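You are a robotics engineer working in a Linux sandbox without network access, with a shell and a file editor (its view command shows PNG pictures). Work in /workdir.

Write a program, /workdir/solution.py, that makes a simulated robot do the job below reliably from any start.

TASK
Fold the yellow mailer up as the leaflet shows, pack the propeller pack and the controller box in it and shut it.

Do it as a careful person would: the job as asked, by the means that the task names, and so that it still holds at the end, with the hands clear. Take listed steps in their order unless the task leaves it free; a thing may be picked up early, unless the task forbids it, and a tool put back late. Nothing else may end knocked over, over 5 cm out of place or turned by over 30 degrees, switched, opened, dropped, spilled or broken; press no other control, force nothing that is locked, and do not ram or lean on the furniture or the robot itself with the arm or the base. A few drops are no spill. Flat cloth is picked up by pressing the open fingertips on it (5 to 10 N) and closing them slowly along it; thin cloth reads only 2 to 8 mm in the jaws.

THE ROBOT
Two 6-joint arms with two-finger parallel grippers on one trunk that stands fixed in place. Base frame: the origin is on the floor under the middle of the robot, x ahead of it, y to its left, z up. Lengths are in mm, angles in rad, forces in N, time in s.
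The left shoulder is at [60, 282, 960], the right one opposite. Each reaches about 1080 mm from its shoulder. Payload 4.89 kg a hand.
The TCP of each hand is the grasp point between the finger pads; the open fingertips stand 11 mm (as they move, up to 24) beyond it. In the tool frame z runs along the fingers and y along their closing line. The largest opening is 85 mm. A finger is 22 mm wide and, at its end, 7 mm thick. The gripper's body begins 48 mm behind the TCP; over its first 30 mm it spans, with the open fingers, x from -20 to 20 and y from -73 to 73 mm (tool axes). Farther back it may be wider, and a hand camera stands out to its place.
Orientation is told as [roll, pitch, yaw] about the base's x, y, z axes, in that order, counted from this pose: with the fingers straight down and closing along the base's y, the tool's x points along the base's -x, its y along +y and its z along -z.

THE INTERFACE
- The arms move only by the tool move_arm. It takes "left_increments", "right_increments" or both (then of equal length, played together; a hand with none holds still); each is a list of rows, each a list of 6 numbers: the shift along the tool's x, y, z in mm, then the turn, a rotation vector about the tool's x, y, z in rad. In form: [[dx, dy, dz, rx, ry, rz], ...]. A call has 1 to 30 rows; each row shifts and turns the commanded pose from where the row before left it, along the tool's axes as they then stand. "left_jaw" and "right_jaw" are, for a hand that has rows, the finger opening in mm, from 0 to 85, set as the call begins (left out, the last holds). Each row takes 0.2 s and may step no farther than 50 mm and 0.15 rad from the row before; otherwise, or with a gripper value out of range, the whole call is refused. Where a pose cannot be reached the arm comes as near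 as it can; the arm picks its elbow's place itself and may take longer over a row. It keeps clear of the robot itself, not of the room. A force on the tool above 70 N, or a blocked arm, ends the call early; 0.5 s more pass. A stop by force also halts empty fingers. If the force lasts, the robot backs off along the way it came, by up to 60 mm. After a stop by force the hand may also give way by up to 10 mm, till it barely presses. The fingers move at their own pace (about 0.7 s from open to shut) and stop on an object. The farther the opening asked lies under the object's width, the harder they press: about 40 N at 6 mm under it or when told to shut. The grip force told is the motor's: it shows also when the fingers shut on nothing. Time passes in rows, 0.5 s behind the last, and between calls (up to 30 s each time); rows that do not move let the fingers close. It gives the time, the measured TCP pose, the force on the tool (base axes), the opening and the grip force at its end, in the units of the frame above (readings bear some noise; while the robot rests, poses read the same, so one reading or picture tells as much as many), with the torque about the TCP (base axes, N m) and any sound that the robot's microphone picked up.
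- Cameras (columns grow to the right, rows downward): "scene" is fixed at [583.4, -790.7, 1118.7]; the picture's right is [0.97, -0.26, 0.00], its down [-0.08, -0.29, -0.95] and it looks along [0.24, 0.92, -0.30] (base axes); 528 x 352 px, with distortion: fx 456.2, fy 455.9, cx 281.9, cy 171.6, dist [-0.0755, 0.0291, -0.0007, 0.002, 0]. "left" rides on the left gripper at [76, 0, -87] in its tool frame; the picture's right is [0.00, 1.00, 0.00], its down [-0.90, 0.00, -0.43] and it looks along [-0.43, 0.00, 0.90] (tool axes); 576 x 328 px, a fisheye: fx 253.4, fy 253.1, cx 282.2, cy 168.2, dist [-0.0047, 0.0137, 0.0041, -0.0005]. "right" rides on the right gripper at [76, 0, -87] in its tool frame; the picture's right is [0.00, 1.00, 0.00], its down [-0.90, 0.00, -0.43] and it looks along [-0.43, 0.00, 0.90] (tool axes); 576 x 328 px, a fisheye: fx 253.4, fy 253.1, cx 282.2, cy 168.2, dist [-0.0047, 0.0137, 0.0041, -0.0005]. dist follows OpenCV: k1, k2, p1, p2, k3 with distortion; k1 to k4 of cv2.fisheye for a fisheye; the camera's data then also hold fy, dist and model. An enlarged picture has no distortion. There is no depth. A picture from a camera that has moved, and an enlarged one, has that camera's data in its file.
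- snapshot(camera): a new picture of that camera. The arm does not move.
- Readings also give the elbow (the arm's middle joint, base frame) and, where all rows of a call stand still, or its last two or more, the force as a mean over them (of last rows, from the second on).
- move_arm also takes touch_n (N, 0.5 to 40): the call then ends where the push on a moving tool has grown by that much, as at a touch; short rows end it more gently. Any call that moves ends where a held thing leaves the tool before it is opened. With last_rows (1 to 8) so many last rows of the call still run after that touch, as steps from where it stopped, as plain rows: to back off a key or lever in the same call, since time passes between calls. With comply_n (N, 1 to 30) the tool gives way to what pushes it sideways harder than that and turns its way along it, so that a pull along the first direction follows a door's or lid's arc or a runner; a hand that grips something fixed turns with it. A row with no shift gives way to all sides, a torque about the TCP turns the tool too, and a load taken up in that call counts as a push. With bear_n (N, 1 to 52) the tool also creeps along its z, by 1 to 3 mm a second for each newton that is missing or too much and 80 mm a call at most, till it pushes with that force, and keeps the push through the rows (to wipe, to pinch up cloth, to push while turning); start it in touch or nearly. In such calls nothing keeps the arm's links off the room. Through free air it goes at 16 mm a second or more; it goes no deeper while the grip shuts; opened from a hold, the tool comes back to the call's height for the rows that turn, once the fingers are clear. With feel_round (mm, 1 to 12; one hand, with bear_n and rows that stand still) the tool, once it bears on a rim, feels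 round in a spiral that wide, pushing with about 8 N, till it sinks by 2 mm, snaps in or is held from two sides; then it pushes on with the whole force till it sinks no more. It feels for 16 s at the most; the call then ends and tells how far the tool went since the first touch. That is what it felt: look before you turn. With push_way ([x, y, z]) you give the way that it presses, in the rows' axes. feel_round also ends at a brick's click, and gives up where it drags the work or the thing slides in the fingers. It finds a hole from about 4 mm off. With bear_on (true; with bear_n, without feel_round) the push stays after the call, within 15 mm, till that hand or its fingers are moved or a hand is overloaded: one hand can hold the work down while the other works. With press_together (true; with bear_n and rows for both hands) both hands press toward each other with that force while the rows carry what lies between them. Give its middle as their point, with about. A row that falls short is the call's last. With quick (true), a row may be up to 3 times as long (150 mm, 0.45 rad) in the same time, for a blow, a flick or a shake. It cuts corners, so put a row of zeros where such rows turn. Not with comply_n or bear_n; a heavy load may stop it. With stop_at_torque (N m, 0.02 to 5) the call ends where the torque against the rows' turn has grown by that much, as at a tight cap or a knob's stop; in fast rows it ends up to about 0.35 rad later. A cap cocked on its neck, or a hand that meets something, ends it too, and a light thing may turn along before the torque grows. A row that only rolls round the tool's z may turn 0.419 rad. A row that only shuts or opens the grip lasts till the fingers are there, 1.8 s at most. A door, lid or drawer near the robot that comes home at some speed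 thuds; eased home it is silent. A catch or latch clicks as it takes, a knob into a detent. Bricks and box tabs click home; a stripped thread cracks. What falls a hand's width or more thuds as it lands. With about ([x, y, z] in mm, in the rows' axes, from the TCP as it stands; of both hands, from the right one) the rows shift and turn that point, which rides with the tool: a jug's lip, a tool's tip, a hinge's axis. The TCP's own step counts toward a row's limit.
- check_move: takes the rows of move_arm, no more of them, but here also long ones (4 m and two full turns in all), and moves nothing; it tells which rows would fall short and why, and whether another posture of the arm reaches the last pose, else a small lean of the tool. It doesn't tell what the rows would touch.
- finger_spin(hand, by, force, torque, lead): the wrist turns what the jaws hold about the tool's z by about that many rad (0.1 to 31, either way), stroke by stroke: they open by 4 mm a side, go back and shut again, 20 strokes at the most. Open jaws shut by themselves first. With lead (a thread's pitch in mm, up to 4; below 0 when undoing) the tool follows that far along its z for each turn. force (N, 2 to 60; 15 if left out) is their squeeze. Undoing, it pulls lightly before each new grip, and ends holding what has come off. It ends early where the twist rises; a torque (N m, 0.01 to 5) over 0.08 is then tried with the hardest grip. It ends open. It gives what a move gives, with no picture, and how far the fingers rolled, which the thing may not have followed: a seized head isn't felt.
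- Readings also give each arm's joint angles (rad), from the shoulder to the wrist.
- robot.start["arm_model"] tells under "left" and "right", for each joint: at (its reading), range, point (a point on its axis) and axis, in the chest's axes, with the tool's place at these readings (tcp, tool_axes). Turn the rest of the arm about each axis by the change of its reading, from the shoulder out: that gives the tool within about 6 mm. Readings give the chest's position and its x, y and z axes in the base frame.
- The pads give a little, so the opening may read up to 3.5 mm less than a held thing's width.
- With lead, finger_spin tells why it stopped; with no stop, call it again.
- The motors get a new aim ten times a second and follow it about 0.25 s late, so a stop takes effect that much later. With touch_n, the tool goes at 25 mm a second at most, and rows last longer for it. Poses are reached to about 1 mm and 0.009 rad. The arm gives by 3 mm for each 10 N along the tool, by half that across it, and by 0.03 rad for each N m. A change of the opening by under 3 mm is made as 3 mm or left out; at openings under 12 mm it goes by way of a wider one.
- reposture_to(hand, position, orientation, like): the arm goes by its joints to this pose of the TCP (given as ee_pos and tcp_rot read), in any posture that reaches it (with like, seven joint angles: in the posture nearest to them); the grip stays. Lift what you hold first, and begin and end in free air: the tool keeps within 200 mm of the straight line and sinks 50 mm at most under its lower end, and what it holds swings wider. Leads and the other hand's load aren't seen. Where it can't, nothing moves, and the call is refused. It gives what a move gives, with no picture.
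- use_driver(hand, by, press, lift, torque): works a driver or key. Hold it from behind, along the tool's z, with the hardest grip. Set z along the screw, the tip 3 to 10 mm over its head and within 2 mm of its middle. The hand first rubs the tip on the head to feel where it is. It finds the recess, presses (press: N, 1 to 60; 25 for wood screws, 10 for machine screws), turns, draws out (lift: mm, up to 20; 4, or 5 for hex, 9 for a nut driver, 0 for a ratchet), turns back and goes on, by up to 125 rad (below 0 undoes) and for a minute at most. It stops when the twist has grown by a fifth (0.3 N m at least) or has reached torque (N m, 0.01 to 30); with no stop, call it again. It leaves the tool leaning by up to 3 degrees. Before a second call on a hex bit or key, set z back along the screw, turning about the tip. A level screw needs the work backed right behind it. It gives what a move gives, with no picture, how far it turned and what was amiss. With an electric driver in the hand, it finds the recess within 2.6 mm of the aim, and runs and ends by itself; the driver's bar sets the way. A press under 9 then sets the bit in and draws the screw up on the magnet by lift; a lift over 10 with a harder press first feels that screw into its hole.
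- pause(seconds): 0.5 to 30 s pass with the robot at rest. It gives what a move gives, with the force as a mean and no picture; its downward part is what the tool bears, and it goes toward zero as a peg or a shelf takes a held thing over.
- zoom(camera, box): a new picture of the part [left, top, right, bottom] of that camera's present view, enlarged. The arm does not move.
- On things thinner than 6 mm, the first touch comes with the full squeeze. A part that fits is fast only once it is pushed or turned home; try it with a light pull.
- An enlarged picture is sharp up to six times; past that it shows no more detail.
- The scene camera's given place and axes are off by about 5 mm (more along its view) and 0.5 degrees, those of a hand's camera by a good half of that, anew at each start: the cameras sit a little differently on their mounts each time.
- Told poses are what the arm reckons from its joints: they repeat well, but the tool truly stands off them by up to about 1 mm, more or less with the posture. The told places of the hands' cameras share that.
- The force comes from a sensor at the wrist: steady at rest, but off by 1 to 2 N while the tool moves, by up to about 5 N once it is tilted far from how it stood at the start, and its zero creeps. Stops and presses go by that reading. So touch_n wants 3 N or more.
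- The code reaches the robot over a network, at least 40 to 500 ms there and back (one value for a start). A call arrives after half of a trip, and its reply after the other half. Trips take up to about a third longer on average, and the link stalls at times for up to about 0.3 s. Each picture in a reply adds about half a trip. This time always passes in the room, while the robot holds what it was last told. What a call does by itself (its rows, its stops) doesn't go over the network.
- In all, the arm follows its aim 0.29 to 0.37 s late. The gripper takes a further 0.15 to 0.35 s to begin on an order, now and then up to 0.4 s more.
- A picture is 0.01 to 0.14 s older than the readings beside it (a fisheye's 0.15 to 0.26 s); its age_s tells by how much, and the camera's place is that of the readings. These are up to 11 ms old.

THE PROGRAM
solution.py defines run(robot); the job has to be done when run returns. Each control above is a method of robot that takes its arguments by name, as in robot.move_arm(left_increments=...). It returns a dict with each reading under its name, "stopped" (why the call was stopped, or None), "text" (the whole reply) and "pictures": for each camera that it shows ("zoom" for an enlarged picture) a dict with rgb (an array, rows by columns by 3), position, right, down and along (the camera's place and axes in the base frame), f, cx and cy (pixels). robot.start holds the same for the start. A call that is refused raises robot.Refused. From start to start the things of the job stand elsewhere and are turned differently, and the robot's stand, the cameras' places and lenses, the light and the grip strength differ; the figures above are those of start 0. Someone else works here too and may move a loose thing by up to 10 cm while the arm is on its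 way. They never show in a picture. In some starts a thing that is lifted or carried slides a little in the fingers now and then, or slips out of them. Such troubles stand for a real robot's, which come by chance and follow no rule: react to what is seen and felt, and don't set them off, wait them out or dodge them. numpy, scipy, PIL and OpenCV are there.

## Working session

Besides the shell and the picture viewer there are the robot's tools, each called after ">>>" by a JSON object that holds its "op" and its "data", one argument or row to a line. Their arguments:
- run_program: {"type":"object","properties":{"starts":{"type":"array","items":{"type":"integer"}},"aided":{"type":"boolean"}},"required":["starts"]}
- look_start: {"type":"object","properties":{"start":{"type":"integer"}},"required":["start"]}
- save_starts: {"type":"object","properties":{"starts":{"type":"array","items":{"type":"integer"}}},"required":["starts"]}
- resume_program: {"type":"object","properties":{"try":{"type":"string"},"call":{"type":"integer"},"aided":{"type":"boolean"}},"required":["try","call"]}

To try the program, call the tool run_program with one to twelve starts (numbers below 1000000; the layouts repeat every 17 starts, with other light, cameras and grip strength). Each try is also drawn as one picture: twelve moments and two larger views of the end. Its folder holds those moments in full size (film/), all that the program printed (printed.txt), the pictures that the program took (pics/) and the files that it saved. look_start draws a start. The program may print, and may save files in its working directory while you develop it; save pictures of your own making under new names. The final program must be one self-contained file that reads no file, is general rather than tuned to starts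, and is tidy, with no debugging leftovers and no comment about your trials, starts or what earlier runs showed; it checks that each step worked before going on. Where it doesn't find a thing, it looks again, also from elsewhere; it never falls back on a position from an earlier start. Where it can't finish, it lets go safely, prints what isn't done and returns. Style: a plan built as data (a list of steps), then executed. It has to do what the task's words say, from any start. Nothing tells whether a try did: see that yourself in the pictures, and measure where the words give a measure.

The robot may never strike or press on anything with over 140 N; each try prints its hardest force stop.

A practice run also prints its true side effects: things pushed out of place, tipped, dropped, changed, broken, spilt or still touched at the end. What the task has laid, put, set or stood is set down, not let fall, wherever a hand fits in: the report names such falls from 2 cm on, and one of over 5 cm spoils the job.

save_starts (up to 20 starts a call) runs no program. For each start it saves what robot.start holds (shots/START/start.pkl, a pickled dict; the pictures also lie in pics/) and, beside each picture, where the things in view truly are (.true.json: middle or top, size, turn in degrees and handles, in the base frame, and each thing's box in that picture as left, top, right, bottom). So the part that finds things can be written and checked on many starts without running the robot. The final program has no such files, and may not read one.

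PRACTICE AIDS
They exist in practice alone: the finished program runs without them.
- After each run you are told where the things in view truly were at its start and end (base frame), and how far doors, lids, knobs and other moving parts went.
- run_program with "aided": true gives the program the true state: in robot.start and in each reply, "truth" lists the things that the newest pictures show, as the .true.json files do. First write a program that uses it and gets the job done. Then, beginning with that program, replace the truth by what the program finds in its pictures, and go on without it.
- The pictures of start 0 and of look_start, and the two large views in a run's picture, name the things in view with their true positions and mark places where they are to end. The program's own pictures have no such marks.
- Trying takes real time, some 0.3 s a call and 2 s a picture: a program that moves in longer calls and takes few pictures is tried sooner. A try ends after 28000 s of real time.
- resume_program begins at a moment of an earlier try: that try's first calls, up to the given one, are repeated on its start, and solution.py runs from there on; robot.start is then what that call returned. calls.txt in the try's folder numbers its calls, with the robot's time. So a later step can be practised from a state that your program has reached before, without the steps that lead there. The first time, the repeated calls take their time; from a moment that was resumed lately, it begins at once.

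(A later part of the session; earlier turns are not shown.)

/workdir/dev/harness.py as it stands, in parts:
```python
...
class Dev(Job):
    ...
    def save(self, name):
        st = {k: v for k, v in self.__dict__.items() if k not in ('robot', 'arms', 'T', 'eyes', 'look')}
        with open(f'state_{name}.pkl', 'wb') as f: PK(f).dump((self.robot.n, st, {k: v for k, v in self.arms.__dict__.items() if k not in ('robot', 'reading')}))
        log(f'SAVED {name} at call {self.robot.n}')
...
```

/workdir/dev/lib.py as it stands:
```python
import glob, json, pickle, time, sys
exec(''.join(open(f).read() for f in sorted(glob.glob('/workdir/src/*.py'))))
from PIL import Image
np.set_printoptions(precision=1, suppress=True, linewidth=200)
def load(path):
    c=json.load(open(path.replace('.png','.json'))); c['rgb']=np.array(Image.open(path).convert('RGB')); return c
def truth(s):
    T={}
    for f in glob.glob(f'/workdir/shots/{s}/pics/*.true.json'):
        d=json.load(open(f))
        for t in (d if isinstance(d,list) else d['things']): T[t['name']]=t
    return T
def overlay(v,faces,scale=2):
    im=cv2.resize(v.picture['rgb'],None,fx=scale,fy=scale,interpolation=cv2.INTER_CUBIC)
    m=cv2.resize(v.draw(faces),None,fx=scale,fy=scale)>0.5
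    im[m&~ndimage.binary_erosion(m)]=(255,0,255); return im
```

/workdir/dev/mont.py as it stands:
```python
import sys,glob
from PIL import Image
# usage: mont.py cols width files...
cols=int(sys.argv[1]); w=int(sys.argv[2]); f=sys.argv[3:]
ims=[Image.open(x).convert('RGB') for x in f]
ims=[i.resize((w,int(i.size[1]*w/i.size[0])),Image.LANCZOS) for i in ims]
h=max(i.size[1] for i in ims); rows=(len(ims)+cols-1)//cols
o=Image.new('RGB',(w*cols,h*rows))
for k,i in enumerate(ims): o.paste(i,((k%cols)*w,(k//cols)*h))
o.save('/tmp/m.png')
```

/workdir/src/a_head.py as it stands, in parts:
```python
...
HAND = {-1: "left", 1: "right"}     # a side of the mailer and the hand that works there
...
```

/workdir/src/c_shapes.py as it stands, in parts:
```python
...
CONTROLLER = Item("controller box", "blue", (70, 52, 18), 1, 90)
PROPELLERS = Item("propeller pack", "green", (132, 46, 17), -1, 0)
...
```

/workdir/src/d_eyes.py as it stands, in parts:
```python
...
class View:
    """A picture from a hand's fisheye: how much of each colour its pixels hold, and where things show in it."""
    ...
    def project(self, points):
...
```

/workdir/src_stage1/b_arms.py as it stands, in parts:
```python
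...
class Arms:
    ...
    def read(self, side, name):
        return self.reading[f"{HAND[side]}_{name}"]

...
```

>>> {"op": "run_program", "data": {
  "starts": [1,3,6,7,8,9,10,12,13,14]
}}

```text
start 1: the program ran to its end; ended at 13 s after 9 calls; force stops 0; side effects: none; picture: runs/035_start1/film.png
truly, at the start (base frame, mm): yellow mailer middle [807.0, 186.0, 752.0], turned -152.0 degrees; propeller pack middle [815.0, 440.0, 758.0], turned 110.0 degrees; yellow mailer inside top [809.0, 182.0, 753.0], turned -152.0 degrees; controller box middle [677.0, -147.0, 759.0], turned -51.0 degrees; yellow mailer right inner wall middle [640.0, 98.0, 752.0], turned to -0.0 degrees (shut 90.0, open 0.0); yellow mailer right front ear middle [674.0, 208.0, 752.0], turned to -0.0 degrees (shut 90.0, open 0.0); yellow mailer front wall middle [768.0, 259.0, 752.0], turned to -0.0 degrees (shut 90.0, open 0.0); yellow mailer right wall top middle [670.0, 114.0, 752.0], turned to -0.0 degrees (shut 90.0, open 0.0); yellow mailer right lid wing middle [794.0, -6.0, 752.0], turned to -0.0 degrees (shut 90.0, open 0.0); yellow mailer right back ear middle [749.0, 64.0, 752.0], turned to -0.0 degrees (shut 90.0, open 0.0); red plug middle [651.0, -403.0, 757.0], turned 0.0 degrees; yellow mailer right outer wall middle [701.0, 130.0, 752.0], turned to 0.0 degrees (shut 90.0, open 0.0)
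truly, at the end (base frame, mm): yellow mailer middle [807.0, 186.0, 752.0], turned -152.0 degrees; propeller pack middle [815.0, 440.0, 758.0], turned 110.0 degrees; yellow mailer inside top [809.0, 182.0, 753.0], turned -152.0 degrees; controller box middle [677.0, -147.0, 759.0], turned -51.0 degrees; yellow mailer right front ear middle [674.0, 208.0, 752.0], turned to -0.0 degrees (shut 90.0, open 0.0); yellow mailer right outer wall middle [701.0, 130.0, 752.0], turned to 0.0 degrees (shut 90.0, open 0.0); yellow mailer right wall top middle [670.0, 114.0, 752.0], turned to -0.0 degrees (shut 90.0, open 0.0); yellow mailer right inner wall middle [640.0, 98.0, 752.0], turned to -0.0 degrees (shut 90.0, open 0.0); yellow mailer front wall middle [768.0, 259.0, 752.0], turned to -0.0 degrees (shut 90.0, open 0.0); yellow mailer right back ear middle [749.0, 64.0, 752.0], turned to -0.0 degrees (shut 90.0, open 0.0); yellow mailer right lid wing middle [794.0, -6.0, 752.0], turned to -0.0 degrees (shut 90.0, open 0.0); yellow mailer back wall middle [845.0, 112.0, 752.0], turned to -0.0 degrees (shut 90.0, open 0.0); yellow mailer left front ear middle [864.0, 308.0, 752.0], turned to -0.0 degrees (shut 90.0, open 0.0); yellow mailer lid middle [883.0, 40.0, 752.0], turned to -0.0 degrees (shut 90.0, open 0.0); yellow mailer left outer wall middle [913.0, 242.0, 752.0], turned to 0.0 degrees (shut 90.0, open 0.0); yellow mailer tuck flap middle [919.0, -28.0, 751.0], turned to 0.0 degrees (shut 90.0, open 0.0)
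truly, parts that move: yellow mailer right inner wall turns from 90 (shut) to 0 (open) degrees: -0 at the start, -0 to -0 on the way, -0 at the end; yellow mailer right front ear turns from 90 (shut) to 0 (open) degrees: -0 at the start, -0 to -0 on the way, -0 at the end; yellow mailer front wall turns from 90 (shut) to 0 (open) degrees: -0 at the start, -0 to -0 on the way, -0 at the end; yellow mailer right wall top turns from 90 (shut) to 0 (open) degrees: -0 at the start, -0 to -0 on the way, -0 at the end; yellow mailer right lid wing turns from 90 (shut) to 0 (open) degrees: -0 at the start, -0 to -0 on the way, -0 at the end; yellow mailer right back ear turns from 90 (shut) to 0 (open) degrees: -0 at the start, -0 to -0 on the way, -0 at the end; yellow mailer right outer wall turns from 90 (shut) to 0 (open) degrees: 0 at the start, 0 to 0 on the way, 0 at the end; yellow mailer left front ear turns from 90 (shut) to 0 (open) degrees: -0 at the start, -0 to -0 on the way, -0 at the end

start 3: the program ran to its end; ended at 12 s after 9 calls; force stops 0; side effects: none; picture: runs/035_start3/film.png
truly, at the start (base frame, mm): yellow mailer middle [789.0, 75.0, 752.0], turned -107.0 degrees; propeller pack middle [1000.0, 315.0, 758.0], turned 56.0 degrees; yellow mailer inside top [793.0, 73.0, 753.0], turned -107.0 degrees; controller box middle [814.0, -266.0, 759.0], turned -113.0 degrees; yellow mailer left front ear middle [743.0, 201.0, 752.0], turned to -0.0 degrees (shut 90.0, open 0.0); yellow mailer front wall middle [710.0, 99.0, 752.0], turned to -0.0 degrees (shut 90.0, open 0.0); yellow mailer left wall top middle [835.0, 222.0, 752.0], turned to -0.0 degrees (shut 90.0, open 0.0); yellow mailer left inner wall middle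 [845.0, 255.0, 752.0], turned to -0.0 degrees (shut 90.0, open 0.0); yellow mailer left outer wall middle [825.0, 189.0, 752.0], turned to 0.0 degrees (shut 90.0, open 0.0); red plug middle [701.0, -403.0, 757.0], turned 0.0 degrees; yellow mailer right front ear middle [679.0, -4.0, 752.0], turned to -0.0 degrees (shut 90.0, open 0.0)
truly, at the end (base frame, mm): yellow mailer middle [789.0, 75.0, 752.0], turned -107.0 degrees; propeller pack middle [1000.0, 315.0, 758.0], turned 56.0 degrees; yellow mailer inside top [793.0, 73.0, 753.0], turned -107.0 degrees; controller box middle [814.0, -266.0, 759.0], turned -113.0 degrees; yellow mailer right inner wall middle [733.0, -106.0, 752.0], turned to -0.0 degrees (shut 90.0, open 0.0); yellow mailer left front ear middle [743.0, 201.0, 752.0], turned to -0.0 degrees (shut 90.0, open 0.0); yellow mailer right wall top middle [743.0, -73.0, 752.0], turned to -0.0 degrees (shut 90.0, open 0.0); yellow mailer front wall middle [710.0, 99.0, 752.0], turned to -0.0 degrees (shut 90.0, open 0.0); yellow mailer right outer wall middle [754.0, -40.0, 752.0], turned to 0.0 degrees (shut 90.0, open 0.0); yellow mailer right front ear middle [679.0, -4.0, 752.0], turned to -0.0 degrees (shut 90.0, open 0.0); yellow mailer left outer wall middle [825.0, 189.0, 752.0], turned to 0.0 degrees (shut 90.0, open 0.0); yellow mailer left wall top middle [835.0, 222.0, 752.0], turned to -0.0 degrees (shut 90.0, open 0.0); yellow mailer right back ear middle [835.0, -52.0, 752.0], turned to -0.0 degrees (shut 90.0, open 0.0); yellow mailer left inner wall middle [845.0, 255.0, 752.0], turned to -0.0 degrees (shut 90.0, open 0.0); yellow mailer left back ear middle [899.0, 153.0, 752.0], turned to -0.0 degrees (shut 90.0, open 0.0); yellow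 mailer back wall middle [869.0, 50.0, 752.0], turned to -0.0 degrees (shut 90.0, open 0.0)
truly, parts that move: yellow mailer left front ear turns from 90 (shut) to 0 (open) degrees: -0 at the start, -0 to -0 on the way, -0 at the end; yellow mailer front wall turns from 90 (shut) to 0 (open) degrees: -0 at the start, -0 to -0 on the way, -0 at the end; yellow mailer left wall top turns from 90 (shut) to 0 (open) degrees: -0 at the start, -0 to -0 on the way, -0 at the end; yellow mailer left inner wall turns from 90 (shut) to 0 (open) degrees: -0 at the start, -0 to -0 on the way, -0 at the end; yellow mailer left outer wall turns from 90 (shut) to 0 (open) degrees: 0 at the start, 0 to 0 on the way, 0 at the end; yellow mailer right front ear turns from 90 (shut) to 0 (open) degrees: -0 at the start, -0 to -0 on the way, -0 at the end; yellow mailer right inner wall turns from 90 (shut) to 0 (open) degrees: -0 at the start, -0 to -0 on the way, -0 at the end; yellow mailer right wall top turns from 90 (shut) to 0 (open) degrees: -0 at the start, -0 to -0 on the way, -0 at the end

start 6: the program ran to its end; ended at 13 s after 9 calls; force stops 0; side effects: none; picture: runs/035_start6/film.png
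truly, at the start (base frame, mm): yellow mailer middle [828.0, 77.0, 752.0], turned 33.0 degrees; propeller pack middle [877.0, 488.0, 758.0], turned -85.0 degrees; yellow mailer inside top [826.0, 81.0, 753.0], turned 33.0 degrees; controller box middle [870.0, -183.0, 759.0], turned 52.0 degrees; yellow mailer left inner wall middle [670.0, -26.0, 752.0], turned to -0.0 degrees (shut 90.0, open 0.0); yellow mailer tuck flap middle [696.0, 280.0, 751.0], turned to 0.0 degrees (shut 90.0, open 0.0); yellow mailer left wall top middle [699.0, -8.0, 752.0], turned to -0.0 degrees (shut 90.0, open 0.0); yellow mailer left lid wing middle [655.0, 160.0, 752.0], turned to -0.0 degrees (shut 90.0, open 0.0); yellow mailer left outer wall middle [728.0, 12.0, 752.0], turned to 0.0 degrees (shut 90.0, open 0.0); yellow mailer left back ear middle [694.0, 87.0, 752.0], turned to -0.0 degrees (shut 90.0, open 0.0); yellow mailer left front ear middle [783.0, -50.0, 752.0], turned to -0.0 degrees (shut 90.0, open 0.0); yellow mailer lid middle [738.0, 215.0, 752.0], turned to -0.0 degrees (shut 90.0, open 0.0)
truly, at the end (base frame, mm): yellow mailer middle [828.0, 77.0, 752.0], turned 33.0 degrees; propeller pack middle [877.0, 488.0, 758.0], turned -85.0 degrees; yellow mailer inside top [826.0, 81.0, 753.0], turned 33.0 degrees; controller box middle [870.0, -183.0, 759.0], turned 52.0 degrees; yellow mailer left lid wing middle [655.0, 160.0, 752.0], turned to -0.0 degrees (shut 90.0, open 0.0); yellow mailer lid middle [738.0, 215.0, 752.0], turned to -0.0 degrees (shut 90.0, open 0.0); yellow mailer left back ear middle [694.0, 87.0, 752.0], turned to -0.0 degrees (shut 90.0, open 0.0); yellow mailer left inner wall middle [670.0, -26.0, 752.0], turned to -0.0 degrees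 (shut 90.0, open 0.0); yellow mailer tuck flap middle [696.0, 280.0, 751.0], turned to 0.0 degrees (shut 90.0, open 0.0); yellow mailer back wall middle [783.0, 147.0, 752.0], turned to -0.0 degrees (shut 90.0, open 0.0); yellow mailer left wall top middle [699.0, -8.0, 752.0], turned to -0.0 degrees (shut 90.0, open 0.0); yellow mailer left front ear middle [783.0, -50.0, 752.0], turned to -0.0 degrees (shut 90.0, open 0.0); yellow mailer left outer wall middle [728.0, 12.0, 752.0], turned to 0.0 degrees (shut 90.0, open 0.0); yellow mailer right lid wing middle [822.0, 270.0, 752.0], turned to -0.0 degrees (shut 90.0, open 0.0); yellow mailer right back ear middle [874.0, 205.0, 752.0], turned to -0.0 degrees (shut 90.0, open 0.0); yellow mailer front wall middle [874.0, 8.0, 752.0], turned to -0.0 degrees (shut 90.0, open 0.0)
truly, parts that move: yellow mailer left inner wall turns from 90 (shut) to 0 (open) degrees: -0 at the start, -0 to -0 on the way, -0 at the end; yellow mailer tuck flap turns from 90 (shut) to 0 (open) degrees: 0 at the start, 0 to 0 on the way, 0 at the end; yellow mailer left wall top turns from 90 (shut) to 0 (open) degrees: -0 at the start, -0 to -0 on the way, -0 at the end; yellow mailer left lid wing turns from 90 (shut) to 0 (open) degrees: -0 at the start, -0 to -0 on the way, -0 at the end; yellow mailer left outer wall turns from 90 (shut) to 0 (open) degrees: 0 at the start, 0 to 0 on the way, 0 at the end; yellow mailer left back ear turns from 90 (shut) to 0 (open) degrees: -0 at the start, -0 to -0 on the way, -0 at the end; yellow mailer left front ear turns from 90 (shut) to 0 (open) degrees: -0 at the start, -0 to -0 on the way, -0 at the end; yellow mailer lid turns from 90 (shut) to 0 (open) degrees: -0 at the start, -0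 to -0 on the way, -0 at the end

start 7: the program ran to its end; ended at 13 s after 9 calls; force stops 0; side effects: none; picture: runs/035_start7/film.png
truly, at the start (base frame, mm): yellow mailer middle [768.0, 114.0, 752.0], turned -76.0 degrees; propeller pack middle [759.0, 360.0, 760.0], turned -38.0 degrees; yellow mailer inside top [772.0, 115.0, 753.0], turned -76.0 degrees; controller box middle [951.0, -176.0, 759.0], turned -127.0 degrees; yellow mailer left inner wall middle [723.0, 297.0, 751.0], turned to 0.0 degrees (shut 90.0, open 0.0); yellow mailer left front ear middle [663.0, 199.0, 752.0], turned to -0.0 degrees (shut 90.0, open 0.0); yellow mailer right front ear middle [715.0, -10.0, 752.0], turned to -0.0 degrees (shut 90.0, open 0.0); yellow mailer left wall top middle [731.0, 264.0, 751.0], turned to -0.0 degrees (shut 90.0, open 0.0); yellow mailer left outer wall middle [739.0, 230.0, 751.0], turned to -0.0 degrees (shut 90.0, open 0.0); yellow mailer right inner wall middle [814.0, -69.0, 751.0], turned to 0.0 degrees (shut 90.0, open 0.0); red plug middle [651.0, -453.0, 757.0], turned 0.0 degrees; yellow mailer right wall top middle [805.0, -36.0, 751.0], turned to 0.0 degrees (shut 90.0, open 0.0); yellow mailer right outer wall middle [797.0, -3.0, 751.0], turned to -0.0 degrees (shut 90.0, open 0.0); yellow plug middle [714.0, -460.0, 756.0], turned 0.0 degrees; yellow mailer front wall middle [688.0, 94.0, 752.0], turned to -0.0 degrees (shut 90.0, open 0.0); yellow mailer left back ear middle [821.0, 238.0, 751.0], turned to 0.0 degrees (shut 90.0, open 0.0)
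truly, at the end (base frame, mm): yellow mailer middle [768.0, 114.0, 752.0], turned -76.0 degrees; propeller pack middle [759.0, 360.0, 760.0], turned -38.0 degrees; yellow mailer inside top [772.0, 115.0, 753.0], turned -76.0 degrees; controller box middle [951.0, -176.0, 759.0], turned -127.0 degrees; yellow mailer left front ear middle [663.0, 199.0, 752.0], turned to -0.0 degrees (shut 90.0, open 0.0); yellow mailer front wall middle [688.0, 94.0, 752.0], turned to -0.0 degrees (shut 90.0, open 0.0); yellow mailer left outer wall middle [739.0, 230.0, 751.0], turned to -0.0 degrees (shut 90.0, open 0.0); yellow mailer left wall top middle [731.0, 264.0, 751.0], turned to -0.0 degrees (shut 90.0, open 0.0); yellow mailer right front ear middle [715.0, -10.0, 752.0], turned to -0.0 degrees (shut 90.0, open 0.0); yellow mailer left inner wall middle [723.0, 297.0, 751.0], turned to 0.0 degrees (shut 90.0, open 0.0); yellow mailer right inner wall middle [814.0, -69.0, 751.0], turned to 0.0 degrees (shut 90.0, open 0.0); yellow mailer right wall top middle [805.0, -36.0, 751.0], turned to 0.0 degrees (shut 90.0, open 0.0); yellow mailer left back ear middle [821.0, 238.0, 751.0], turned to 0.0 degrees (shut 90.0, open 0.0); yellow mailer right outer wall middle [797.0, -3.0, 751.0], turned to -0.0 degrees (shut 90.0, open 0.0); yellow mailer back wall middle [849.0, 134.0, 751.0], turned to 0.0 degrees (shut 90.0, open 0.0); yellow mailer left lid wing middle [904.0, 251.0, 751.0], turned to 0.0 degrees (shut 90.0, open 0.0)
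truly, parts that move: yellow mailer left inner wall turns from 90 (shut) to 0 (open) degrees: 0 at the start, 0 to 0 on the way, 0 at the end; yellow mailer left front ear turns from 90 (shut) to 0 (open) degrees: -0 at the start, -0 to -0 on the way, -0 at the end; yellow mailer right front ear turns from 90 (shut) to 0 (open) degrees: -0 at the start, -0 to -0 on the way, -0 at the end; yellow mailer left wall top turns from 90 (shut) to 0 (open) degrees: -0 at the start, -0 to -0 on the way, -0 at the end; yellow mailer left outer wall turns from 90 (shut) to 0 (open) degrees: -0 at the start, -0 to -0 on the way, -0 at the end; yellow mailer right inner wall turns from 90 (shut) to 0 (open) degrees: 0 at the start, 0 to 0 on the way, 0 at the end; yellow mailer right wall top turns from 90 (shut) to 0 (open) degrees: 0 at the start, 0 to 0 on the way, 0 at the end; yellow mailer right outer wall turns from 90 (shut) to 0 (open) degrees: -0 at the start, -0 to -0 on the way, -0 at the end

start 8: the program ran to its end; ended at 14 s after 9 calls; force stops 0; side effects: none; picture: runs/035_start8/film.png
truly, at the start (base frame, mm): yellow mailer middle [721.0, 57.0, 751.0], turned -77.0 degrees; propeller pack middle [772.0, 348.0, 758.0], turned -11.0 degrees; yellow mailer inside top [725.0, 58.0, 753.0], turned -77.0 degrees; controller box middle [910.0, -124.0, 759.0], turned -168.0 degrees; yellow mailer left inner wall middle [678.0, 241.0, 751.0], turned to -0.0 degrees (shut 90.0, open 0.0); yellow mailer left wall top middle [686.0, 208.0, 751.0], turned to -0.0 degrees (shut 90.0, open 0.0); yellow mailer left outer wall middle [694.0, 174.0, 751.0], turned to -0.0 degrees (shut 90.0, open 0.0); yellow mailer right front ear middle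 [666.0, -66.0, 751.0], turned to -0.0 degrees (shut 90.0, open 0.0); yellow mailer left front ear middle [617.0, 143.0, 751.0], turned to -0.0 degrees (shut 90.0, open 0.0); red plug middle [651.0, -403.0, 757.0], turned 0.0 degrees; yellow mailer left back ear middle [776.0, 180.0, 751.0], turned to 0.0 degrees (shut 90.0, open 0.0); yellow mailer right inner wall middle [764.0, -127.0, 751.0], turned to -0.0 degrees (shut 90.0, open 0.0); yellow mailer right wall top middle [756.0, -94.0, 751.0], turned to -0.0 degrees (shut 90.0, open 0.0); yellow mailer right outer wall middle [748.0, -60.0, 751.0], turned to -0.0 degrees (shut 90.0, open 0.0); yellow mailer front wall middle [640.0, 38.0, 751.0], turned to 0.0 degrees (shut 90.0, open 0.0); yellow plug middle [714.0, -410.0, 756.0], turned 0.0 degrees
truly, at the end (base frame, mm): yellow mailer middle [721.0, 57.0, 751.0], turned -77.0 degrees; propeller pack middle [772.0, 348.0, 758.0], turned -11.0 degrees; yellow mailer inside top [725.0, 58.0, 753.0], turned -77.0 degrees; controller box middle [910.0, -124.0, 759.0], turned -168.0 degrees; yellow mailer left outer wall middle [694.0, 174.0, 751.0], turned to -0.0 degrees (shut 90.0, open 0.0); yellow mailer left wall top middle [686.0, 208.0, 751.0], turned to -0.0 degrees (shut 90.0, open 0.0); yellow mailer right front ear middle [666.0, -66.0, 751.0], turned to -0.0 degrees (shut 90.0, open 0.0); yellow mailer left front ear middle [617.0, 143.0, 751.0], turned to -0.0 degrees (shut 90.0, open 0.0); yellow mailer left inner wall middle [678.0, 241.0, 751.0], turned to -0.0 degrees (shut 90.0, open 0.0); yellow mailer right wall top middle [756.0, -94.0, 751.0], turned to -0.0 degrees (shut 90.0, open 0.0); yellow mailer right inner wall middle [764.0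, -127.0, 751.0], turned to -0.0 degrees (shut 90.0, open 0.0); yellow mailer right outer wall middle [748.0, -60.0, 751.0], turned to -0.0 degrees (shut 90.0, open 0.0); yellow mailer left back ear middle [776.0, 180.0, 751.0], turned to 0.0 degrees (shut 90.0, open 0.0); yellow mailer front wall middle [640.0, 38.0, 751.0], turned to 0.0 degrees (shut 90.0, open 0.0); yellow mailer back wall middle [802.0, 76.0, 751.0], turned to -0.0 degrees (shut 90.0, open 0.0); yellow mailer right back ear middle [825.0, -29.0, 751.0], turned to 0.0 degrees (shut 90.0, open 0.0)
truly, parts that move: yellow mailer left inner wall turns from 90 (shut) to 0 (open) degrees: -0 at the start, -0 to -0 on the way, -0 at the end; yellow mailer left wall top turns from 90 (shut) to 0 (open) degrees: -0 at the start, -0 to -0 on the way, -0 at the end; yellow mailer left outer wall turns from 90 (shut) to 0 (open) degrees: -0 at the start, -0 to -0 on the way, -0 at the end; yellow mailer right front ear turns from 90 (shut) to 0 (open) degrees: -0 at the start, -0 to -0 on the way, -0 at the end; yellow mailer left front ear turns from 90 (shut) to 0 (open) degrees: -0 at the start, -0 to -0 on the way, -0 at the end; yellow mailer left back ear turns from 90 (shut) to 0 (open) degrees: 0 at the start, 0 to 0 on the way, 0 at the end; yellow mailer right inner wall turns from 90 (shut) to 0 (open) degrees: -0 at the start, -0 to -0 on the way, -0 at the end; yellow mailer right wall top turns from 90 (shut) to 0 (open) degrees: -0 at the start, -0 to -0 on the way, -0 at the end

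start 9: the program ran to its end; ended at 11 s after 9 calls; force stops 0; side effects: none; picture: runs/035_start9/film.png
truly, at the start (base frame, mm): yellow mailer middle [738.0, -72.0, 752.0], turned -106.0 degrees; propeller pack middle [775.0, 363.0, 758.0], turned 57.0 degrees; yellow mailer inside top [742.0, -73.0, 753.0], turned -106.0 degrees; controller box middle [945.0, -361.0, 759.0], turned -73.0 degrees; yellow mailer left inner wall middle [789.0, 110.0, 752.0], turned to -0.0 degrees (shut 90.0, open 0.0); yellow mailer left wall top middle [780.0, 78.0, 752.0], turned to -0.0 degrees (shut 90.0, open 0.0); yellow mailer right inner wall middle [686.0, -253.0, 752.0], turned to -0.0 degrees (shut 90.0, open 0.0); yellow mailer left front ear middle [688.0, 54.0, 752.0], turned to -0.0 degrees (shut 90.0, open 0.0); yellow mailer right wall top middle [696.0, -221.0, 752.0], turned to -0.0 degrees (shut 90.0, open 0.0); yellow mailer right outer wall middle [705.0, -187.0, 752.0], turned to 0.0 degrees (shut 90.0, open 0.0); yellow mailer left outer wall middle [770.0, 44.0, 752.0], turned to 0.0 degrees (shut 90.0, open 0.0); yellow mailer right front ear middle [630.0, -153.0, 752.0], turned to -0.0 degrees (shut 90.0, open 0.0); yellow mailer right back ear middle [787.0, -197.0, 752.0], turned to -0.0 degrees (shut 90.0, open 0.0); red plug middle [651.0, -503.0, 757.0], turned 0.0 degrees; yellow mailer left back ear middle [845.0, 10.0, 752.0], turned to -0.0 degrees (shut 90.0, open 0.0); yellow mailer front wall middle [658.0, -49.0, 752.0], turned to -0.0 degrees (shut 90.0, open 0.0)
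truly, at the end (base frame, mm): yellow mailer middle [738.0, -72.0, 752.0], turned -106.0 degrees; propeller pack middle [775.0, 363.0, 758.0], turned 57.0 degrees; yellow mailer inside top [742.0, -73.0, 753.0], turned -106.0 degrees; controller box middle [945.0, -361.0, 759.0], turned -73.0 degrees; yellow mailer right front ear middle [630.0, -153.0, 752.0], turned to -0.0 degrees (shut 90.0, open 0.0); yellow mailer front wall middle [658.0, -49.0, 752.0], turned to -0.0 degrees (shut 90.0, open 0.0); yellow mailer right outer wall middle [705.0, -187.0, 752.0], turned to 0.0 degrees (shut 90.0, open 0.0); yellow mailer right wall top middle [696.0, -221.0, 752.0], turned to -0.0 degrees (shut 90.0, open 0.0); yellow mailer left front ear middle [688.0, 54.0, 752.0], turned to -0.0 degrees (shut 90.0, open 0.0); yellow mailer left inner wall middle [789.0, 110.0, 752.0], turned to -0.0 degrees (shut 90.0, open 0.0); yellow mailer right back ear middle [787.0, -197.0, 752.0], turned to -0.0 degrees (shut 90.0, open 0.0); yellow mailer left wall top middle [780.0, 78.0, 752.0], turned to -0.0 degrees (shut 90.0, open 0.0); yellow mailer right inner wall middle [686.0, -253.0, 752.0], turned to -0.0 degrees (shut 90.0, open 0.0); yellow mailer back wall middle [818.0, -94.0, 752.0], turned to -0.0 degrees (shut 90.0, open 0.0); yellow mailer left outer wall middle [770.0, 44.0, 752.0], turned to 0.0 degrees (shut 90.0, open 0.0); yellow mailer left back ear middle [845.0, 10.0, 752.0], turned to -0.0 degrees (shut 90.0, open 0.0)
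truly, parts that move: yellow mailer left inner wall turns from 90 (shut) to 0 (open) degrees: -0 at the start, -0 to -0 on the way, -0 at the end; yellow mailer left wall top turns from 90 (shut) to 0 (open) degrees: -0 at the start, -0 to -0 on the way, -0 at the end; yellow mailer right inner wall turns from 90 (shut) to 0 (open) degrees: -0 at the start, -0 to -0 on the way, -0 at the end; yellow mailer left front ear turns from 90 (shut) to 0 (open) degrees: -0 at the start, -0 to -0 on the way, -0 at the end; yellow mailer right wall top turns from 90 (shut) to 0 (open) degrees: -0 at the start, -0 to -0 on the way, -0 at the end; yellow mailer right outer wall turns from 90 (shut) to 0 (open) degrees: 0 at the start, 0 to 0 on the way, 0 at the end; yellow mailer left outer wall turns from 90 (shut) to 0 (open) degrees: 0 at the start, 0 to 0 on the way, 0 at the end; yellow mailer right front ear turns from 90 (shut) to 0 (open) degrees: -0 at the start, -0 to -0 on the way, -0 at the end

start 10: the program ran to its end; ended at 12 s after 9 calls; force stops 0; side effects: none; picture: runs/035_start10/film.png
truly, at the start (base frame, mm): yellow mailer middle [784.0, 176.0, 752.0], turned 28.0 degrees; propeller pack middle [828.0, 486.0, 758.0], turned 144.0 degrees; yellow mailer inside top [783.0, 180.0, 753.0], turned 28.0 degrees; controller box middle [808.0, -61.0, 759.0], turned -132.0 degrees; yellow mailer left lid wing middle [619.0, 275.0, 752.0], turned to -0.0 degrees (shut 90.0, open 0.0); yellow mailer tuck flap middle [671.0, 390.0, 751.0], turned to 0.0 degrees (shut 90.0, open 0.0); yellow mailer lid middle [707.0, 322.0, 752.0], turned to -0.0 degrees (shut 90.0, open 0.0); yellow mailer left back ear middle [651.0, 198.0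, 752.0], turned to -0.0 degrees (shut 90.0, open 0.0); red plug middle [651.0, -353.0, 757.0], turned 0.0 degrees; yellow plug middle [714.0, -360.0, 756.0], turned 0.0 degrees; yellow mailer back wall middle [746.0, 250.0, 752.0], turned to -0.0 degrees (shut 90.0, open 0.0); yellow mailer right lid wing middle [796.0, 369.0, 752.0], turned to -0.0 degrees (shut 90.0, open 0.0); yellow mailer left inner wall middle [618.0, 88.0, 752.0], turned to -0.0 degrees (shut 90.0, open 0.0); yellow mailer left wall top middle [648.0, 104.0, 752.0], turned to -0.0 degrees (shut 90.0, open 0.0); yellow mailer left outer wall middle [678.0, 120.0, 752.0], turned to 0.0 degrees (shut 90.0, open 0.0)
truly, at the end (base frame, mm): yellow mailer middle [784.0, 176.0, 752.0], turned 28.0 degrees; propeller pack middle [828.0, 486.0, 758.0], turned 144.0 degrees; yellow mailer inside top [783.0, 180.0, 753.0], turned 28.0 degrees; controller box middle [808.0, -61.0, 759.0], turned -132.0 degrees; yellow mailer left back ear middle [651.0, 198.0, 752.0], turned to -0.0 degrees (shut 90.0, open 0.0); yellow mailer left outer wall middle [678.0, 120.0, 752.0], turned to 0.0 degrees (shut 90.0, open 0.0); yellow mailer left wall top middle [648.0, 104.0, 752.0], turned to -0.0 degrees (shut 90.0, open 0.0); yellow mailer back wall middle [746.0, 250.0, 752.0], turned to -0.0 degrees (shut 90.0, open 0.0); yellow mailer left inner wall middle [618.0, 88.0, 752.0], turned to -0.0 degrees (shut 90.0, open 0.0); yellow mailer left lid wing middle [619.0, 275.0, 752.0], turned to -0.0 degrees (shut 90.0, open 0.0); yellow mailer left front ear middle [728.0, 54.0, 752.0], turned to -0.0 degrees (shut 90.0, open 0.0); yellow mailer lid middle [707.0, 322.0, 752.0], turned to -0.0 degrees (shut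 90.0, open 0.0); yellow mailer front wall middle [823.0, 103.0, 752.0], turned to -0.0 degrees (shut 90.0, open 0.0); yellow mailer right back ear middle [841.0, 299.0, 752.0], turned to -0.0 degrees (shut 90.0, open 0.0); yellow mailer tuck flap middle [671.0, 390.0, 751.0], turned to 0.0 degrees (shut 90.0, open 0.0); yellow mailer right outer wall middle [890.0, 233.0, 752.0], turned to 0.0 degrees (shut 90.0, open 0.0)
truly, parts that move: yellow mailer left lid wing turns from 90 (shut) to 0 (open) degrees: -0 at the start, -0 to -0 on the way, -0 at the end; yellow mailer tuck flap turns from 90 (shut) to 0 (open) degrees: 0 at the start, 0 to 0 on the way, 0 at the end; yellow mailer lid turns from 90 (shut) to 0 (open) degrees: -0 at the start, -0 to -0 on the way, -0 at the end; yellow mailer left back ear turns from 90 (shut) to 0 (open) degrees: -0 at the start, -0 to -0 on the way, -0 at the end; yellow mailer back wall turns from 90 (shut) to 0 (open) degrees: -0 at the start, -0 to -0 on the way, -0 at the end; yellow mailer right lid wing turns from 90 (shut) to 0 (open) degrees: -0 at the start, -0 to -0 on the way, -0 at the end; yellow mailer left inner wall turns from 90 (shut) to 0 (open) degrees: -0 at the start, -0 to -0 on the way, -0 at the end; yellow mailer left wall top turns from 90 (shut) to 0 (open) degrees: -0 at the start, -0 to -0 on the way, -0 at the end

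start 12: the program ran to its end; ended at 13 s after 9 calls; force stops 0; side effects: none; picture: runs/035_start12/film.png
truly, at the start (base frame, mm): yellow mailer middle [800.0, 27.0, 752.0], turned 33.0 degrees; propeller pack middle [970.0, 287.0, 758.0], turned -109.0 degrees; yellow mailer inside top [798.0, 30.0, 753.0], turned 33.0 degrees; controller box middle [910.0, -300.0, 759.0], turned -51.0 degrees; yellow mailer left lid wing middle [627.0, 111.0, 752.0], turned to -0.0 degrees (shut 90.0, open 0.0); yellow mailer tuck flap middle [670.0, 230.0, 752.0], turned to 0.0 degrees (shut 90.0, open 0.0); yellow mailer lid middle [712.0, 165.0, 752.0], turned to 0.0 degrees (shut 90.0, open 0.0); yellow mailer left back ear middle [666.0, 37.0, 752.0], turned to -0.0 degrees (shut 90.0, open 0.0); red plug middle [701.0, -503.0, 757.0], turned 0.0 degrees; yellow mailer back wall middle [755.0, 97.0, 752.0], turned to -0.1 degrees (shut 90.0, open 0.0); yellow mailer right lid wing middle [796.0, 219.0, 752.0], turned to -0.0 degrees (shut 90.0, open 0.0); yellow mailer left wall top middle [670.0, -57.0, 752.0], turned to -0.0 degrees (shut 90.0, open 0.0); yellow mailer left outer wall middle [699.0, -38.0, 752.0], turned to -0.0 degrees (shut 90.0, open 0.0); yellow mailer left inner wall middle [641.0, -75.0, 752.0], turned to -0.0 degrees (shut 90.0, open 0.0)
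truly, at the end (base frame, mm): yellow mailer middle [800.0, 27.0, 752.0], turned 33.0 degrees; propeller pack middle [970.0, 287.0, 758.0], turned -109.0 degrees; yellow mailer inside top [798.0, 30.0, 753.0], turned 33.0 degrees; controller box middle [910.0, -300.0, 759.0], turned -51.0 degrees; yellow mailer lid middle [712.0, 165.0, 752.0], turned to 0.0 degrees (shut 90.0, open 0.0); yellow mailer left inner wall middle [641.0, -75.0, 752.0], turned to -0.0 degrees (shut 90.0, open 0.0); yellow mailer tuck flap middle [670.0, 230.0, 752.0], turned to 0.0 degrees (shut 90.0, open 0.0); yellow mailer left wall top middle [670.0, -57.0, 752.0], turned to -0.0 degrees (shut 90.0, open 0.0); yellow mailer left front ear middle [754.0, -100.0, 752.0], turned to -0.0 degrees (shut 90.0, open 0.0); yellow mailer left lid wing middle [627.0, 111.0, 752.0], turned to -0.0 degrees (shut 90.0, open 0.0); yellow mailer left outer wall middle [699.0, -38.0, 752.0], turned to -0.0 degrees (shut 90.0, open 0.0); yellow mailer back wall middle [755.0, 97.0, 752.0], turned to -0.1 degrees (shut 90.0, open 0.0); yellow mailer right lid wing middle [796.0, 219.0, 752.0], turned to -0.0 degrees (shut 90.0, open 0.0); yellow mailer left back ear middle [666.0, 37.0, 752.0], turned to -0.0 degrees (shut 90.0, open 0.0); yellow mailer right back ear middle [847.0, 153.0, 752.0], turned to -0.0 degrees (shut 90.0, open 0.0); yellow mailer front wall middle [845.0, -43.0, 752.0], turned to -0.0 degrees (shut 90.0, open 0.0)
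truly, parts that move: yellow mailer left lid wing turns from 90 (shut) to 0 (open) degrees: -0 at the start, -0 to -0 on the way, -0 at the end; yellow mailer tuck flap turns from 90 (shut) to 0 (open) degrees: 0 at the start, 0 to 0 on the way, 0 at the end; yellow mailer lid turns from 90 (shut) to 0 (open) degrees: 0 at the start, 0 to 0 on the way, 0 at the end; yellow mailer left back ear turns from 90 (shut) to 0 (open) degrees: -0 at the start, -0 to -0 on the way, -0 at the end; yellow mailer back wall turns from 90 (shut) to 0 (open) degrees: -0.1 at the start, -0.1 to -0.1 on the way, -0.1 at the end; yellow mailer right lid wing turns from 90 (shut) to 0 (open) degrees: -0 at the start, -0 to -0 on the way, -0 at the end; yellow mailer left wall top turns from 90 (shut) to 0 (open) degrees: -0 at the start, -0 to -0 on the way, -0 at the end; yellow mailer left outer wall turns from 90 (shut) to 0 (open) degrees: -0 at the start, -0 to -0 on the way, -0 at the end

start 13: the program ran to its end; ended at 11 s after 9 calls; force stops 0; side effects: none; picture: runs/035_start13/film.png
truly, at the start (base frame, mm): yellow mailer middle [755.0, 24.0, 752.0], turned -87.0 degrees; propeller pack middle [701.0, 290.0, 758.0], turned -156.0 degrees; yellow mailer inside top [759.0, 24.0, 753.0], turned -87.0 degrees; controller box middle [881.0, -240.0, 759.0], turned 103.0 degrees; yellow mailer left inner wall middle [745.0, 212.0, 752.0], turned to -0.0 degrees (shut 90.0, open 0.0); yellow mailer left front ear middle [668.0, 127.0, 752.0], turned to -0.0 degrees (shut 90.0, open 0.0); yellow mailer left wall top middle [747.0, 178.0, 752.0], turned to -0.0 degrees (shut 90.0, open 0.0); yellow mailer right front ear middle [680.0, -88.0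, 752.0], turned to -0.0 degrees (shut 90.0, open 0.0); yellow mailer left outer wall middle [749.0, 144.0, 752.0], turned to 0.0 degrees (shut 90.0, open 0.0); yellow mailer right inner wall middle [766.0, -165.0, 752.0], turned to -0.0 degrees (shut 90.0, open 0.0); yellow mailer right wall top middle [764.0, -131.0, 752.0], turned to -0.0 degrees (shut 90.0, open 0.0); yellow mailer right outer wall middle [762.0, -96.0, 752.0], turned to 0.0 degrees (shut 90.0, open 0.0); yellow mailer front wall middle [673.0, 19.0, 752.0], turned to -0.0 degrees (shut 90.0, open 0.0); yellow mailer left back ear middle [831.0, 136.0, 752.0], turned to -0.0 degrees (shut 90.0, open 0.0)
truly, at the end (base frame, mm): yellow mailer middle [755.0, 24.0, 752.0], turned -87.0 degrees; propeller pack middle [701.0, 290.0, 758.0], turned -156.0 degrees; yellow mailer inside top [759.0, 24.0, 753.0], turned -87.0 degrees; controller box middle [881.0, -240.0, 759.0], turned 103.0 degrees; yellow mailer right front ear middle [680.0, -88.0, 752.0], turned to -0.0 degrees (shut 90.0, open 0.0); yellow mailer left front ear middle [668.0, 127.0, 752.0], turned to -0.0 degrees (shut 90.0, open 0.0); yellow mailer left wall top middle [747.0, 178.0, 752.0], turned to -0.0 degrees (shut 90.0, open 0.0); yellow mailer left outer wall middle [749.0, 144.0, 752.0], turned to 0.0 degrees (shut 90.0, open 0.0); yellow mailer left inner wall middle [745.0, 212.0, 752.0], turned to -0.0 degrees (shut 90.0, open 0.0); yellow mailer right outer wall middle [762.0, -96.0, 752.0], turned to 0.0 degrees (shut 90.0, open 0.0); yellow mailer right wall top middle [764.0, -131.0, 752.0], turned to -0.0 degrees (shut 90.0, open 0.0); yellow mailer right inner wall middle [766.0, -165.0, 752.0], turned to -0.0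 degrees (shut 90.0, open 0.0); yellow mailer front wall middle [673.0, 19.0, 752.0], turned to -0.0 degrees (shut 90.0, open 0.0); yellow mailer left back ear middle [831.0, 136.0, 752.0], turned to -0.0 degrees (shut 90.0, open 0.0); yellow mailer right back ear middle [843.0, -79.0, 752.0], turned to -0.0 degrees (shut 90.0, open 0.0); yellow mailer back wall middle [838.0, 28.0, 752.0], turned to -0.0 degrees (shut 90.0, open 0.0)
truly, parts that move: yellow mailer left inner wall turns from 90 (shut) to 0 (open) degrees: -0 at the start, -0 to -0 on the way, -0 at the end; yellow mailer left front ear turns from 90 (shut) to 0 (open) degrees: -0 at the start, -0 to -0 on the way, -0 at the end; yellow mailer left wall top turns from 90 (shut) to 0 (open) degrees: -0 at the start, -0 to -0 on the way, -0 at the end; yellow mailer right front ear turns from 90 (shut) to 0 (open) degrees: -0 at the start, -0 to -0 on the way, -0 at the end; yellow mailer left outer wall turns from 90 (shut) to 0 (open) degrees: 0 at the start, 0 to 0 on the way, 0 at the end; yellow mailer right inner wall turns from 90 (shut) to 0 (open) degrees: -0 at the start, -0 to -0 on the way, -0 at the end; yellow mailer right wall top turns from 90 (shut) to 0 (open) degrees: -0 at the start, -0 to -0 on the way, -0 at the end; yellow mailer right outer wall turns from 90 (shut) to 0 (open) degrees: 0 at the start, 0 to 0 on the way, 0 at the end

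start 14: the program ran to its end; ended at 11 s after 9 calls; force stops 0; side effects: none; picture: runs/035_start14/film.png
truly, at the start (base frame, mm): yellow mailer middle [767.0, -112.0, 752.0], turned -44.0 degrees; propeller pack middle [804.0, 217.0, 758.0], turned 44.0 degrees; yellow mailer inside top [769.0, -109.0, 753.0], turned -44.0 degrees; controller box middle [769.0, -357.0, 759.0], turned -15.0 degrees; red plug middle [651.0, -503.0, 757.0], turned 0.0 degrees; yellow plug middle [714.0, -510.0, 756.0], turned 0.0 degrees; yellow mailer left inner wall middle [630.0, 19.0, 752.0], turned to -0.0 degrees (shut 90.0, open 0.0); yellow mailer left wall top middle [655.0, -5.0, 752.0], turned to -0.0 degrees (shut 90.0, open 0.0); yellow mailer left back ear middle [745.0, 22.0, 752.0], turned to -0.0 degrees (shut 90.0, open 0.0); yellow mailer left outer wall middle [680.0, -29.0, 752.0], turned to 0.0 degrees (shut 90.0, open 0.0); yellow mailer left lid wing middle [808.0, 76.0, 752.0], turned to -0.0 degrees (shut 90.0, open 0.0); yellow mailer right front ear middle [788.0, -245.0, 752.0], turned to -0.0 degrees (shut 90.0, open 0.0); yellow mailer front wall middle [709.0, -171.0, 752.0], turned to -0.0 degrees (shut 90.0, open 0.0); yellow mailer left front ear middle [633.0, -96.0, 752.0], turned to -0.0 degrees (shut 90.0, open 0.0); yellow mailer right outer wall middle [853.0, -195.0, 752.0], turned to 0.0 degrees (shut 90.0, open 0.0); yellow mailer right wall top middle [878.0, -219.0, 752.0], turned to -0.0 degrees (shut 90.0, open 0.0)
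truly, at the end (base frame, mm): yellow mailer middle [767.0, -112.0, 752.0], turned -44.0 degrees; propeller pack middle [804.0, 217.0, 758.0], turned 44.0 degrees; yellow mailer inside top [769.0, -109.0, 753.0], turned -44.0 degrees; controller box middle [769.0, -357.0, 759.0], turned -15.0 degrees; yellow mailer left front ear middle [633.0, -96.0, 752.0], turned to -0.0 degrees (shut 90.0, open 0.0); yellow mailer front wall middle [709.0, -171.0, 752.0], turned to -0.0 degrees (shut 90.0, open 0.0); yellow mailer left outer wall middle [680.0, -29.0, 752.0], turned to 0.0 degrees (shut 90.0, open 0.0); yellow mailer left wall top middle [655.0, -5.0, 752.0], turned to -0.0 degrees (shut 90.0, open 0.0); yellow mailer left inner wall middle [630.0, 19.0, 752.0], turned to -0.0 degrees (shut 90.0, open 0.0); yellow mailer left back ear middle [745.0, 22.0, 752.0], turned to -0.0 degrees (shut 90.0, open 0.0); yellow mailer back wall middle [824.0, -52.0, 752.0], turned to 0.0 degrees (shut 90.0, open 0.0); yellow mailer left lid wing middle [808.0, 76.0, 752.0], turned to -0.0 degrees (shut 90.0, open 0.0); yellow mailer right front ear middle [788.0, -245.0, 752.0], turned to -0.0 degrees (shut 90.0, open 0.0); yellow mailer right outer wall middle [853.0, -195.0, 752.0], turned to 0.0 degrees (shut 90.0, open 0.0); yellow mailer right back ear middle [901.0, -127.0, 752.0], turned to -0.0 degrees (shut 90.0, open 0.0); yellow mailer right wall top middle [878.0, -219.0, 752.0], turned to -0.0 degrees (shut 90.0, open 0.0)
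truly, parts that move: yellow mailer left inner wall turns from 90 (shut) to 0 (open) degrees: -0 at the start, -0 to -0 on the way, -0 at the end; yellow mailer left wall top turns from 90 (shut) to 0 (open) degrees: -0 at the start, -0 to -0 on the way, -0 at the end; yellow mailer left back ear turns from 90 (shut) to 0 (open) degrees: -0 at the start, -0 to -0 on the way, -0 at the end; yellow mailer left outer wall turns from 90 (shut) to 0 (open) degrees: 0 at the start, 0 to 0 on the way, 0 at the end; yellow mailer left lid wing turns from 90 (shut) to 0 (open) degrees: -0 at the start, -0 to -0 on the way, -0 at the end; yellow mailer right front ear turns from 90 (shut) to 0 (open) degrees: -0 at the start, -0 to -0 on the way, -0 at the end; yellow mailer front wall turns from 90 (shut) to 0 (open) degrees: -0 at the start, -0 to -0 on the way, -0 at the end; yellow mailer left front ear turns from 90 (shut) to 0 (open) degrees: -0 at the start, -0 to -0 on the way, -0 at the end
```

```bash
cd /workdir; ls runs/035_start1/pics | head -20; python3 dev/mont.py 3 500 $(ls runs/035_start9/pics/*.png | grep -v 000_ | grep left) $(ls runs/035_start9/pics/*.png | grep -v 000_ | grep right) $(ls runs/035_start3/pics/*.png | grep -v 000_ | grep left) $(ls runs/035_start3/pics/*.png | grep -v 000_ | grep right)
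```

```text
000_left.json
000_left.png
000_right.json
000_right.png
000_scene.json
000_scene.png
002_left.json
002_left.png
003_right.json
003_right.png
006_left.json
006_left.png
007_right.json
007_right.png
009_left.json
009_left.png
011_right.json
011_right.png
```

View /tmp/m.png

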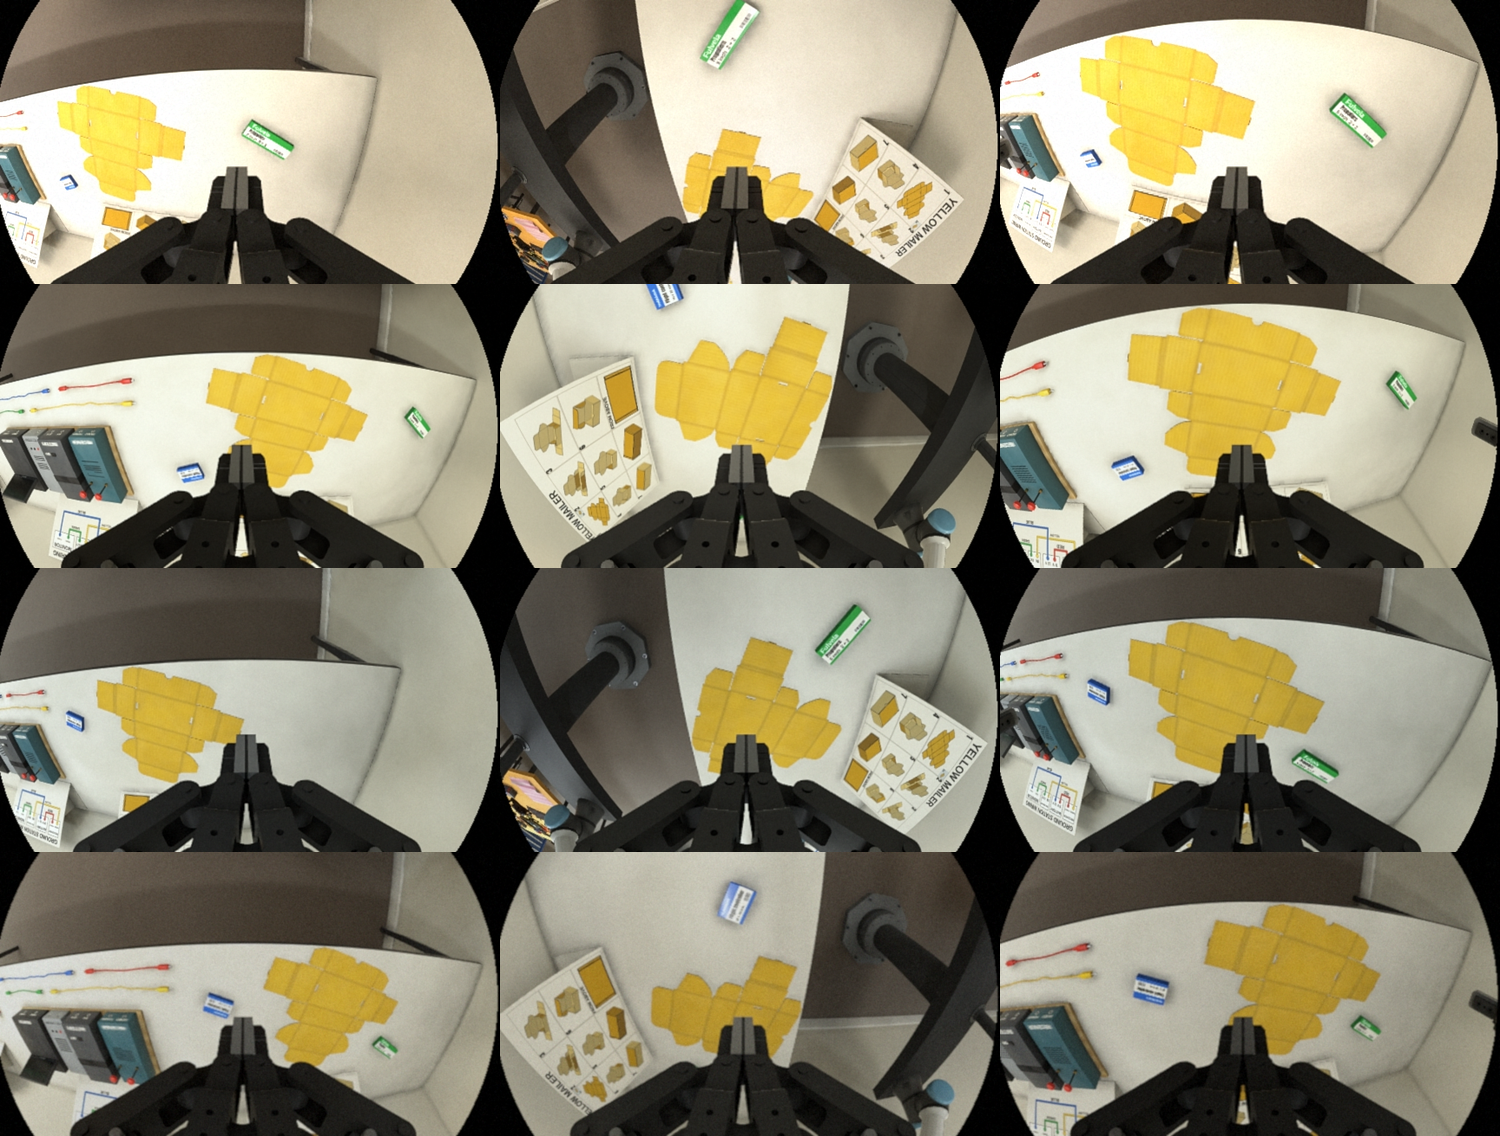

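```bash
cd /workdir; cat > /tmp/t.py <<'E'
exec(open('dev/lib.py').read())
rows=[]
for s in (9,3,7,14):
    T=truth(s); fs=sorted(glob.glob(f'runs/035_start{s}/pics/*.png'))
    for item in (PROPELLERS,CONTROLLER):
        t=T[item.name]; row=[]
        for f in [f for f in fs if '000_' not in f and HAND[item.side] in f]:
            v=View(load(f),np.zeros(6)); c=v.project(np.array(t['centre']))
            M=np.float32([[3,0,120-3*c[0]],[0,3,120-3*c[1]]])
            row.append(cv2.warpAffine(v.picture['rgb'],M,(240,240),flags=cv2.INTER_CUBIC))
        rows.append(np.hstack(row))
Image.fromarray(np.vstack([np.hstack(rows[i:i+2]) for i in range(0,8,2)])).save('/tmp/m.png')
E
python3 /tmp/t.py
```

```text
(no output)
```

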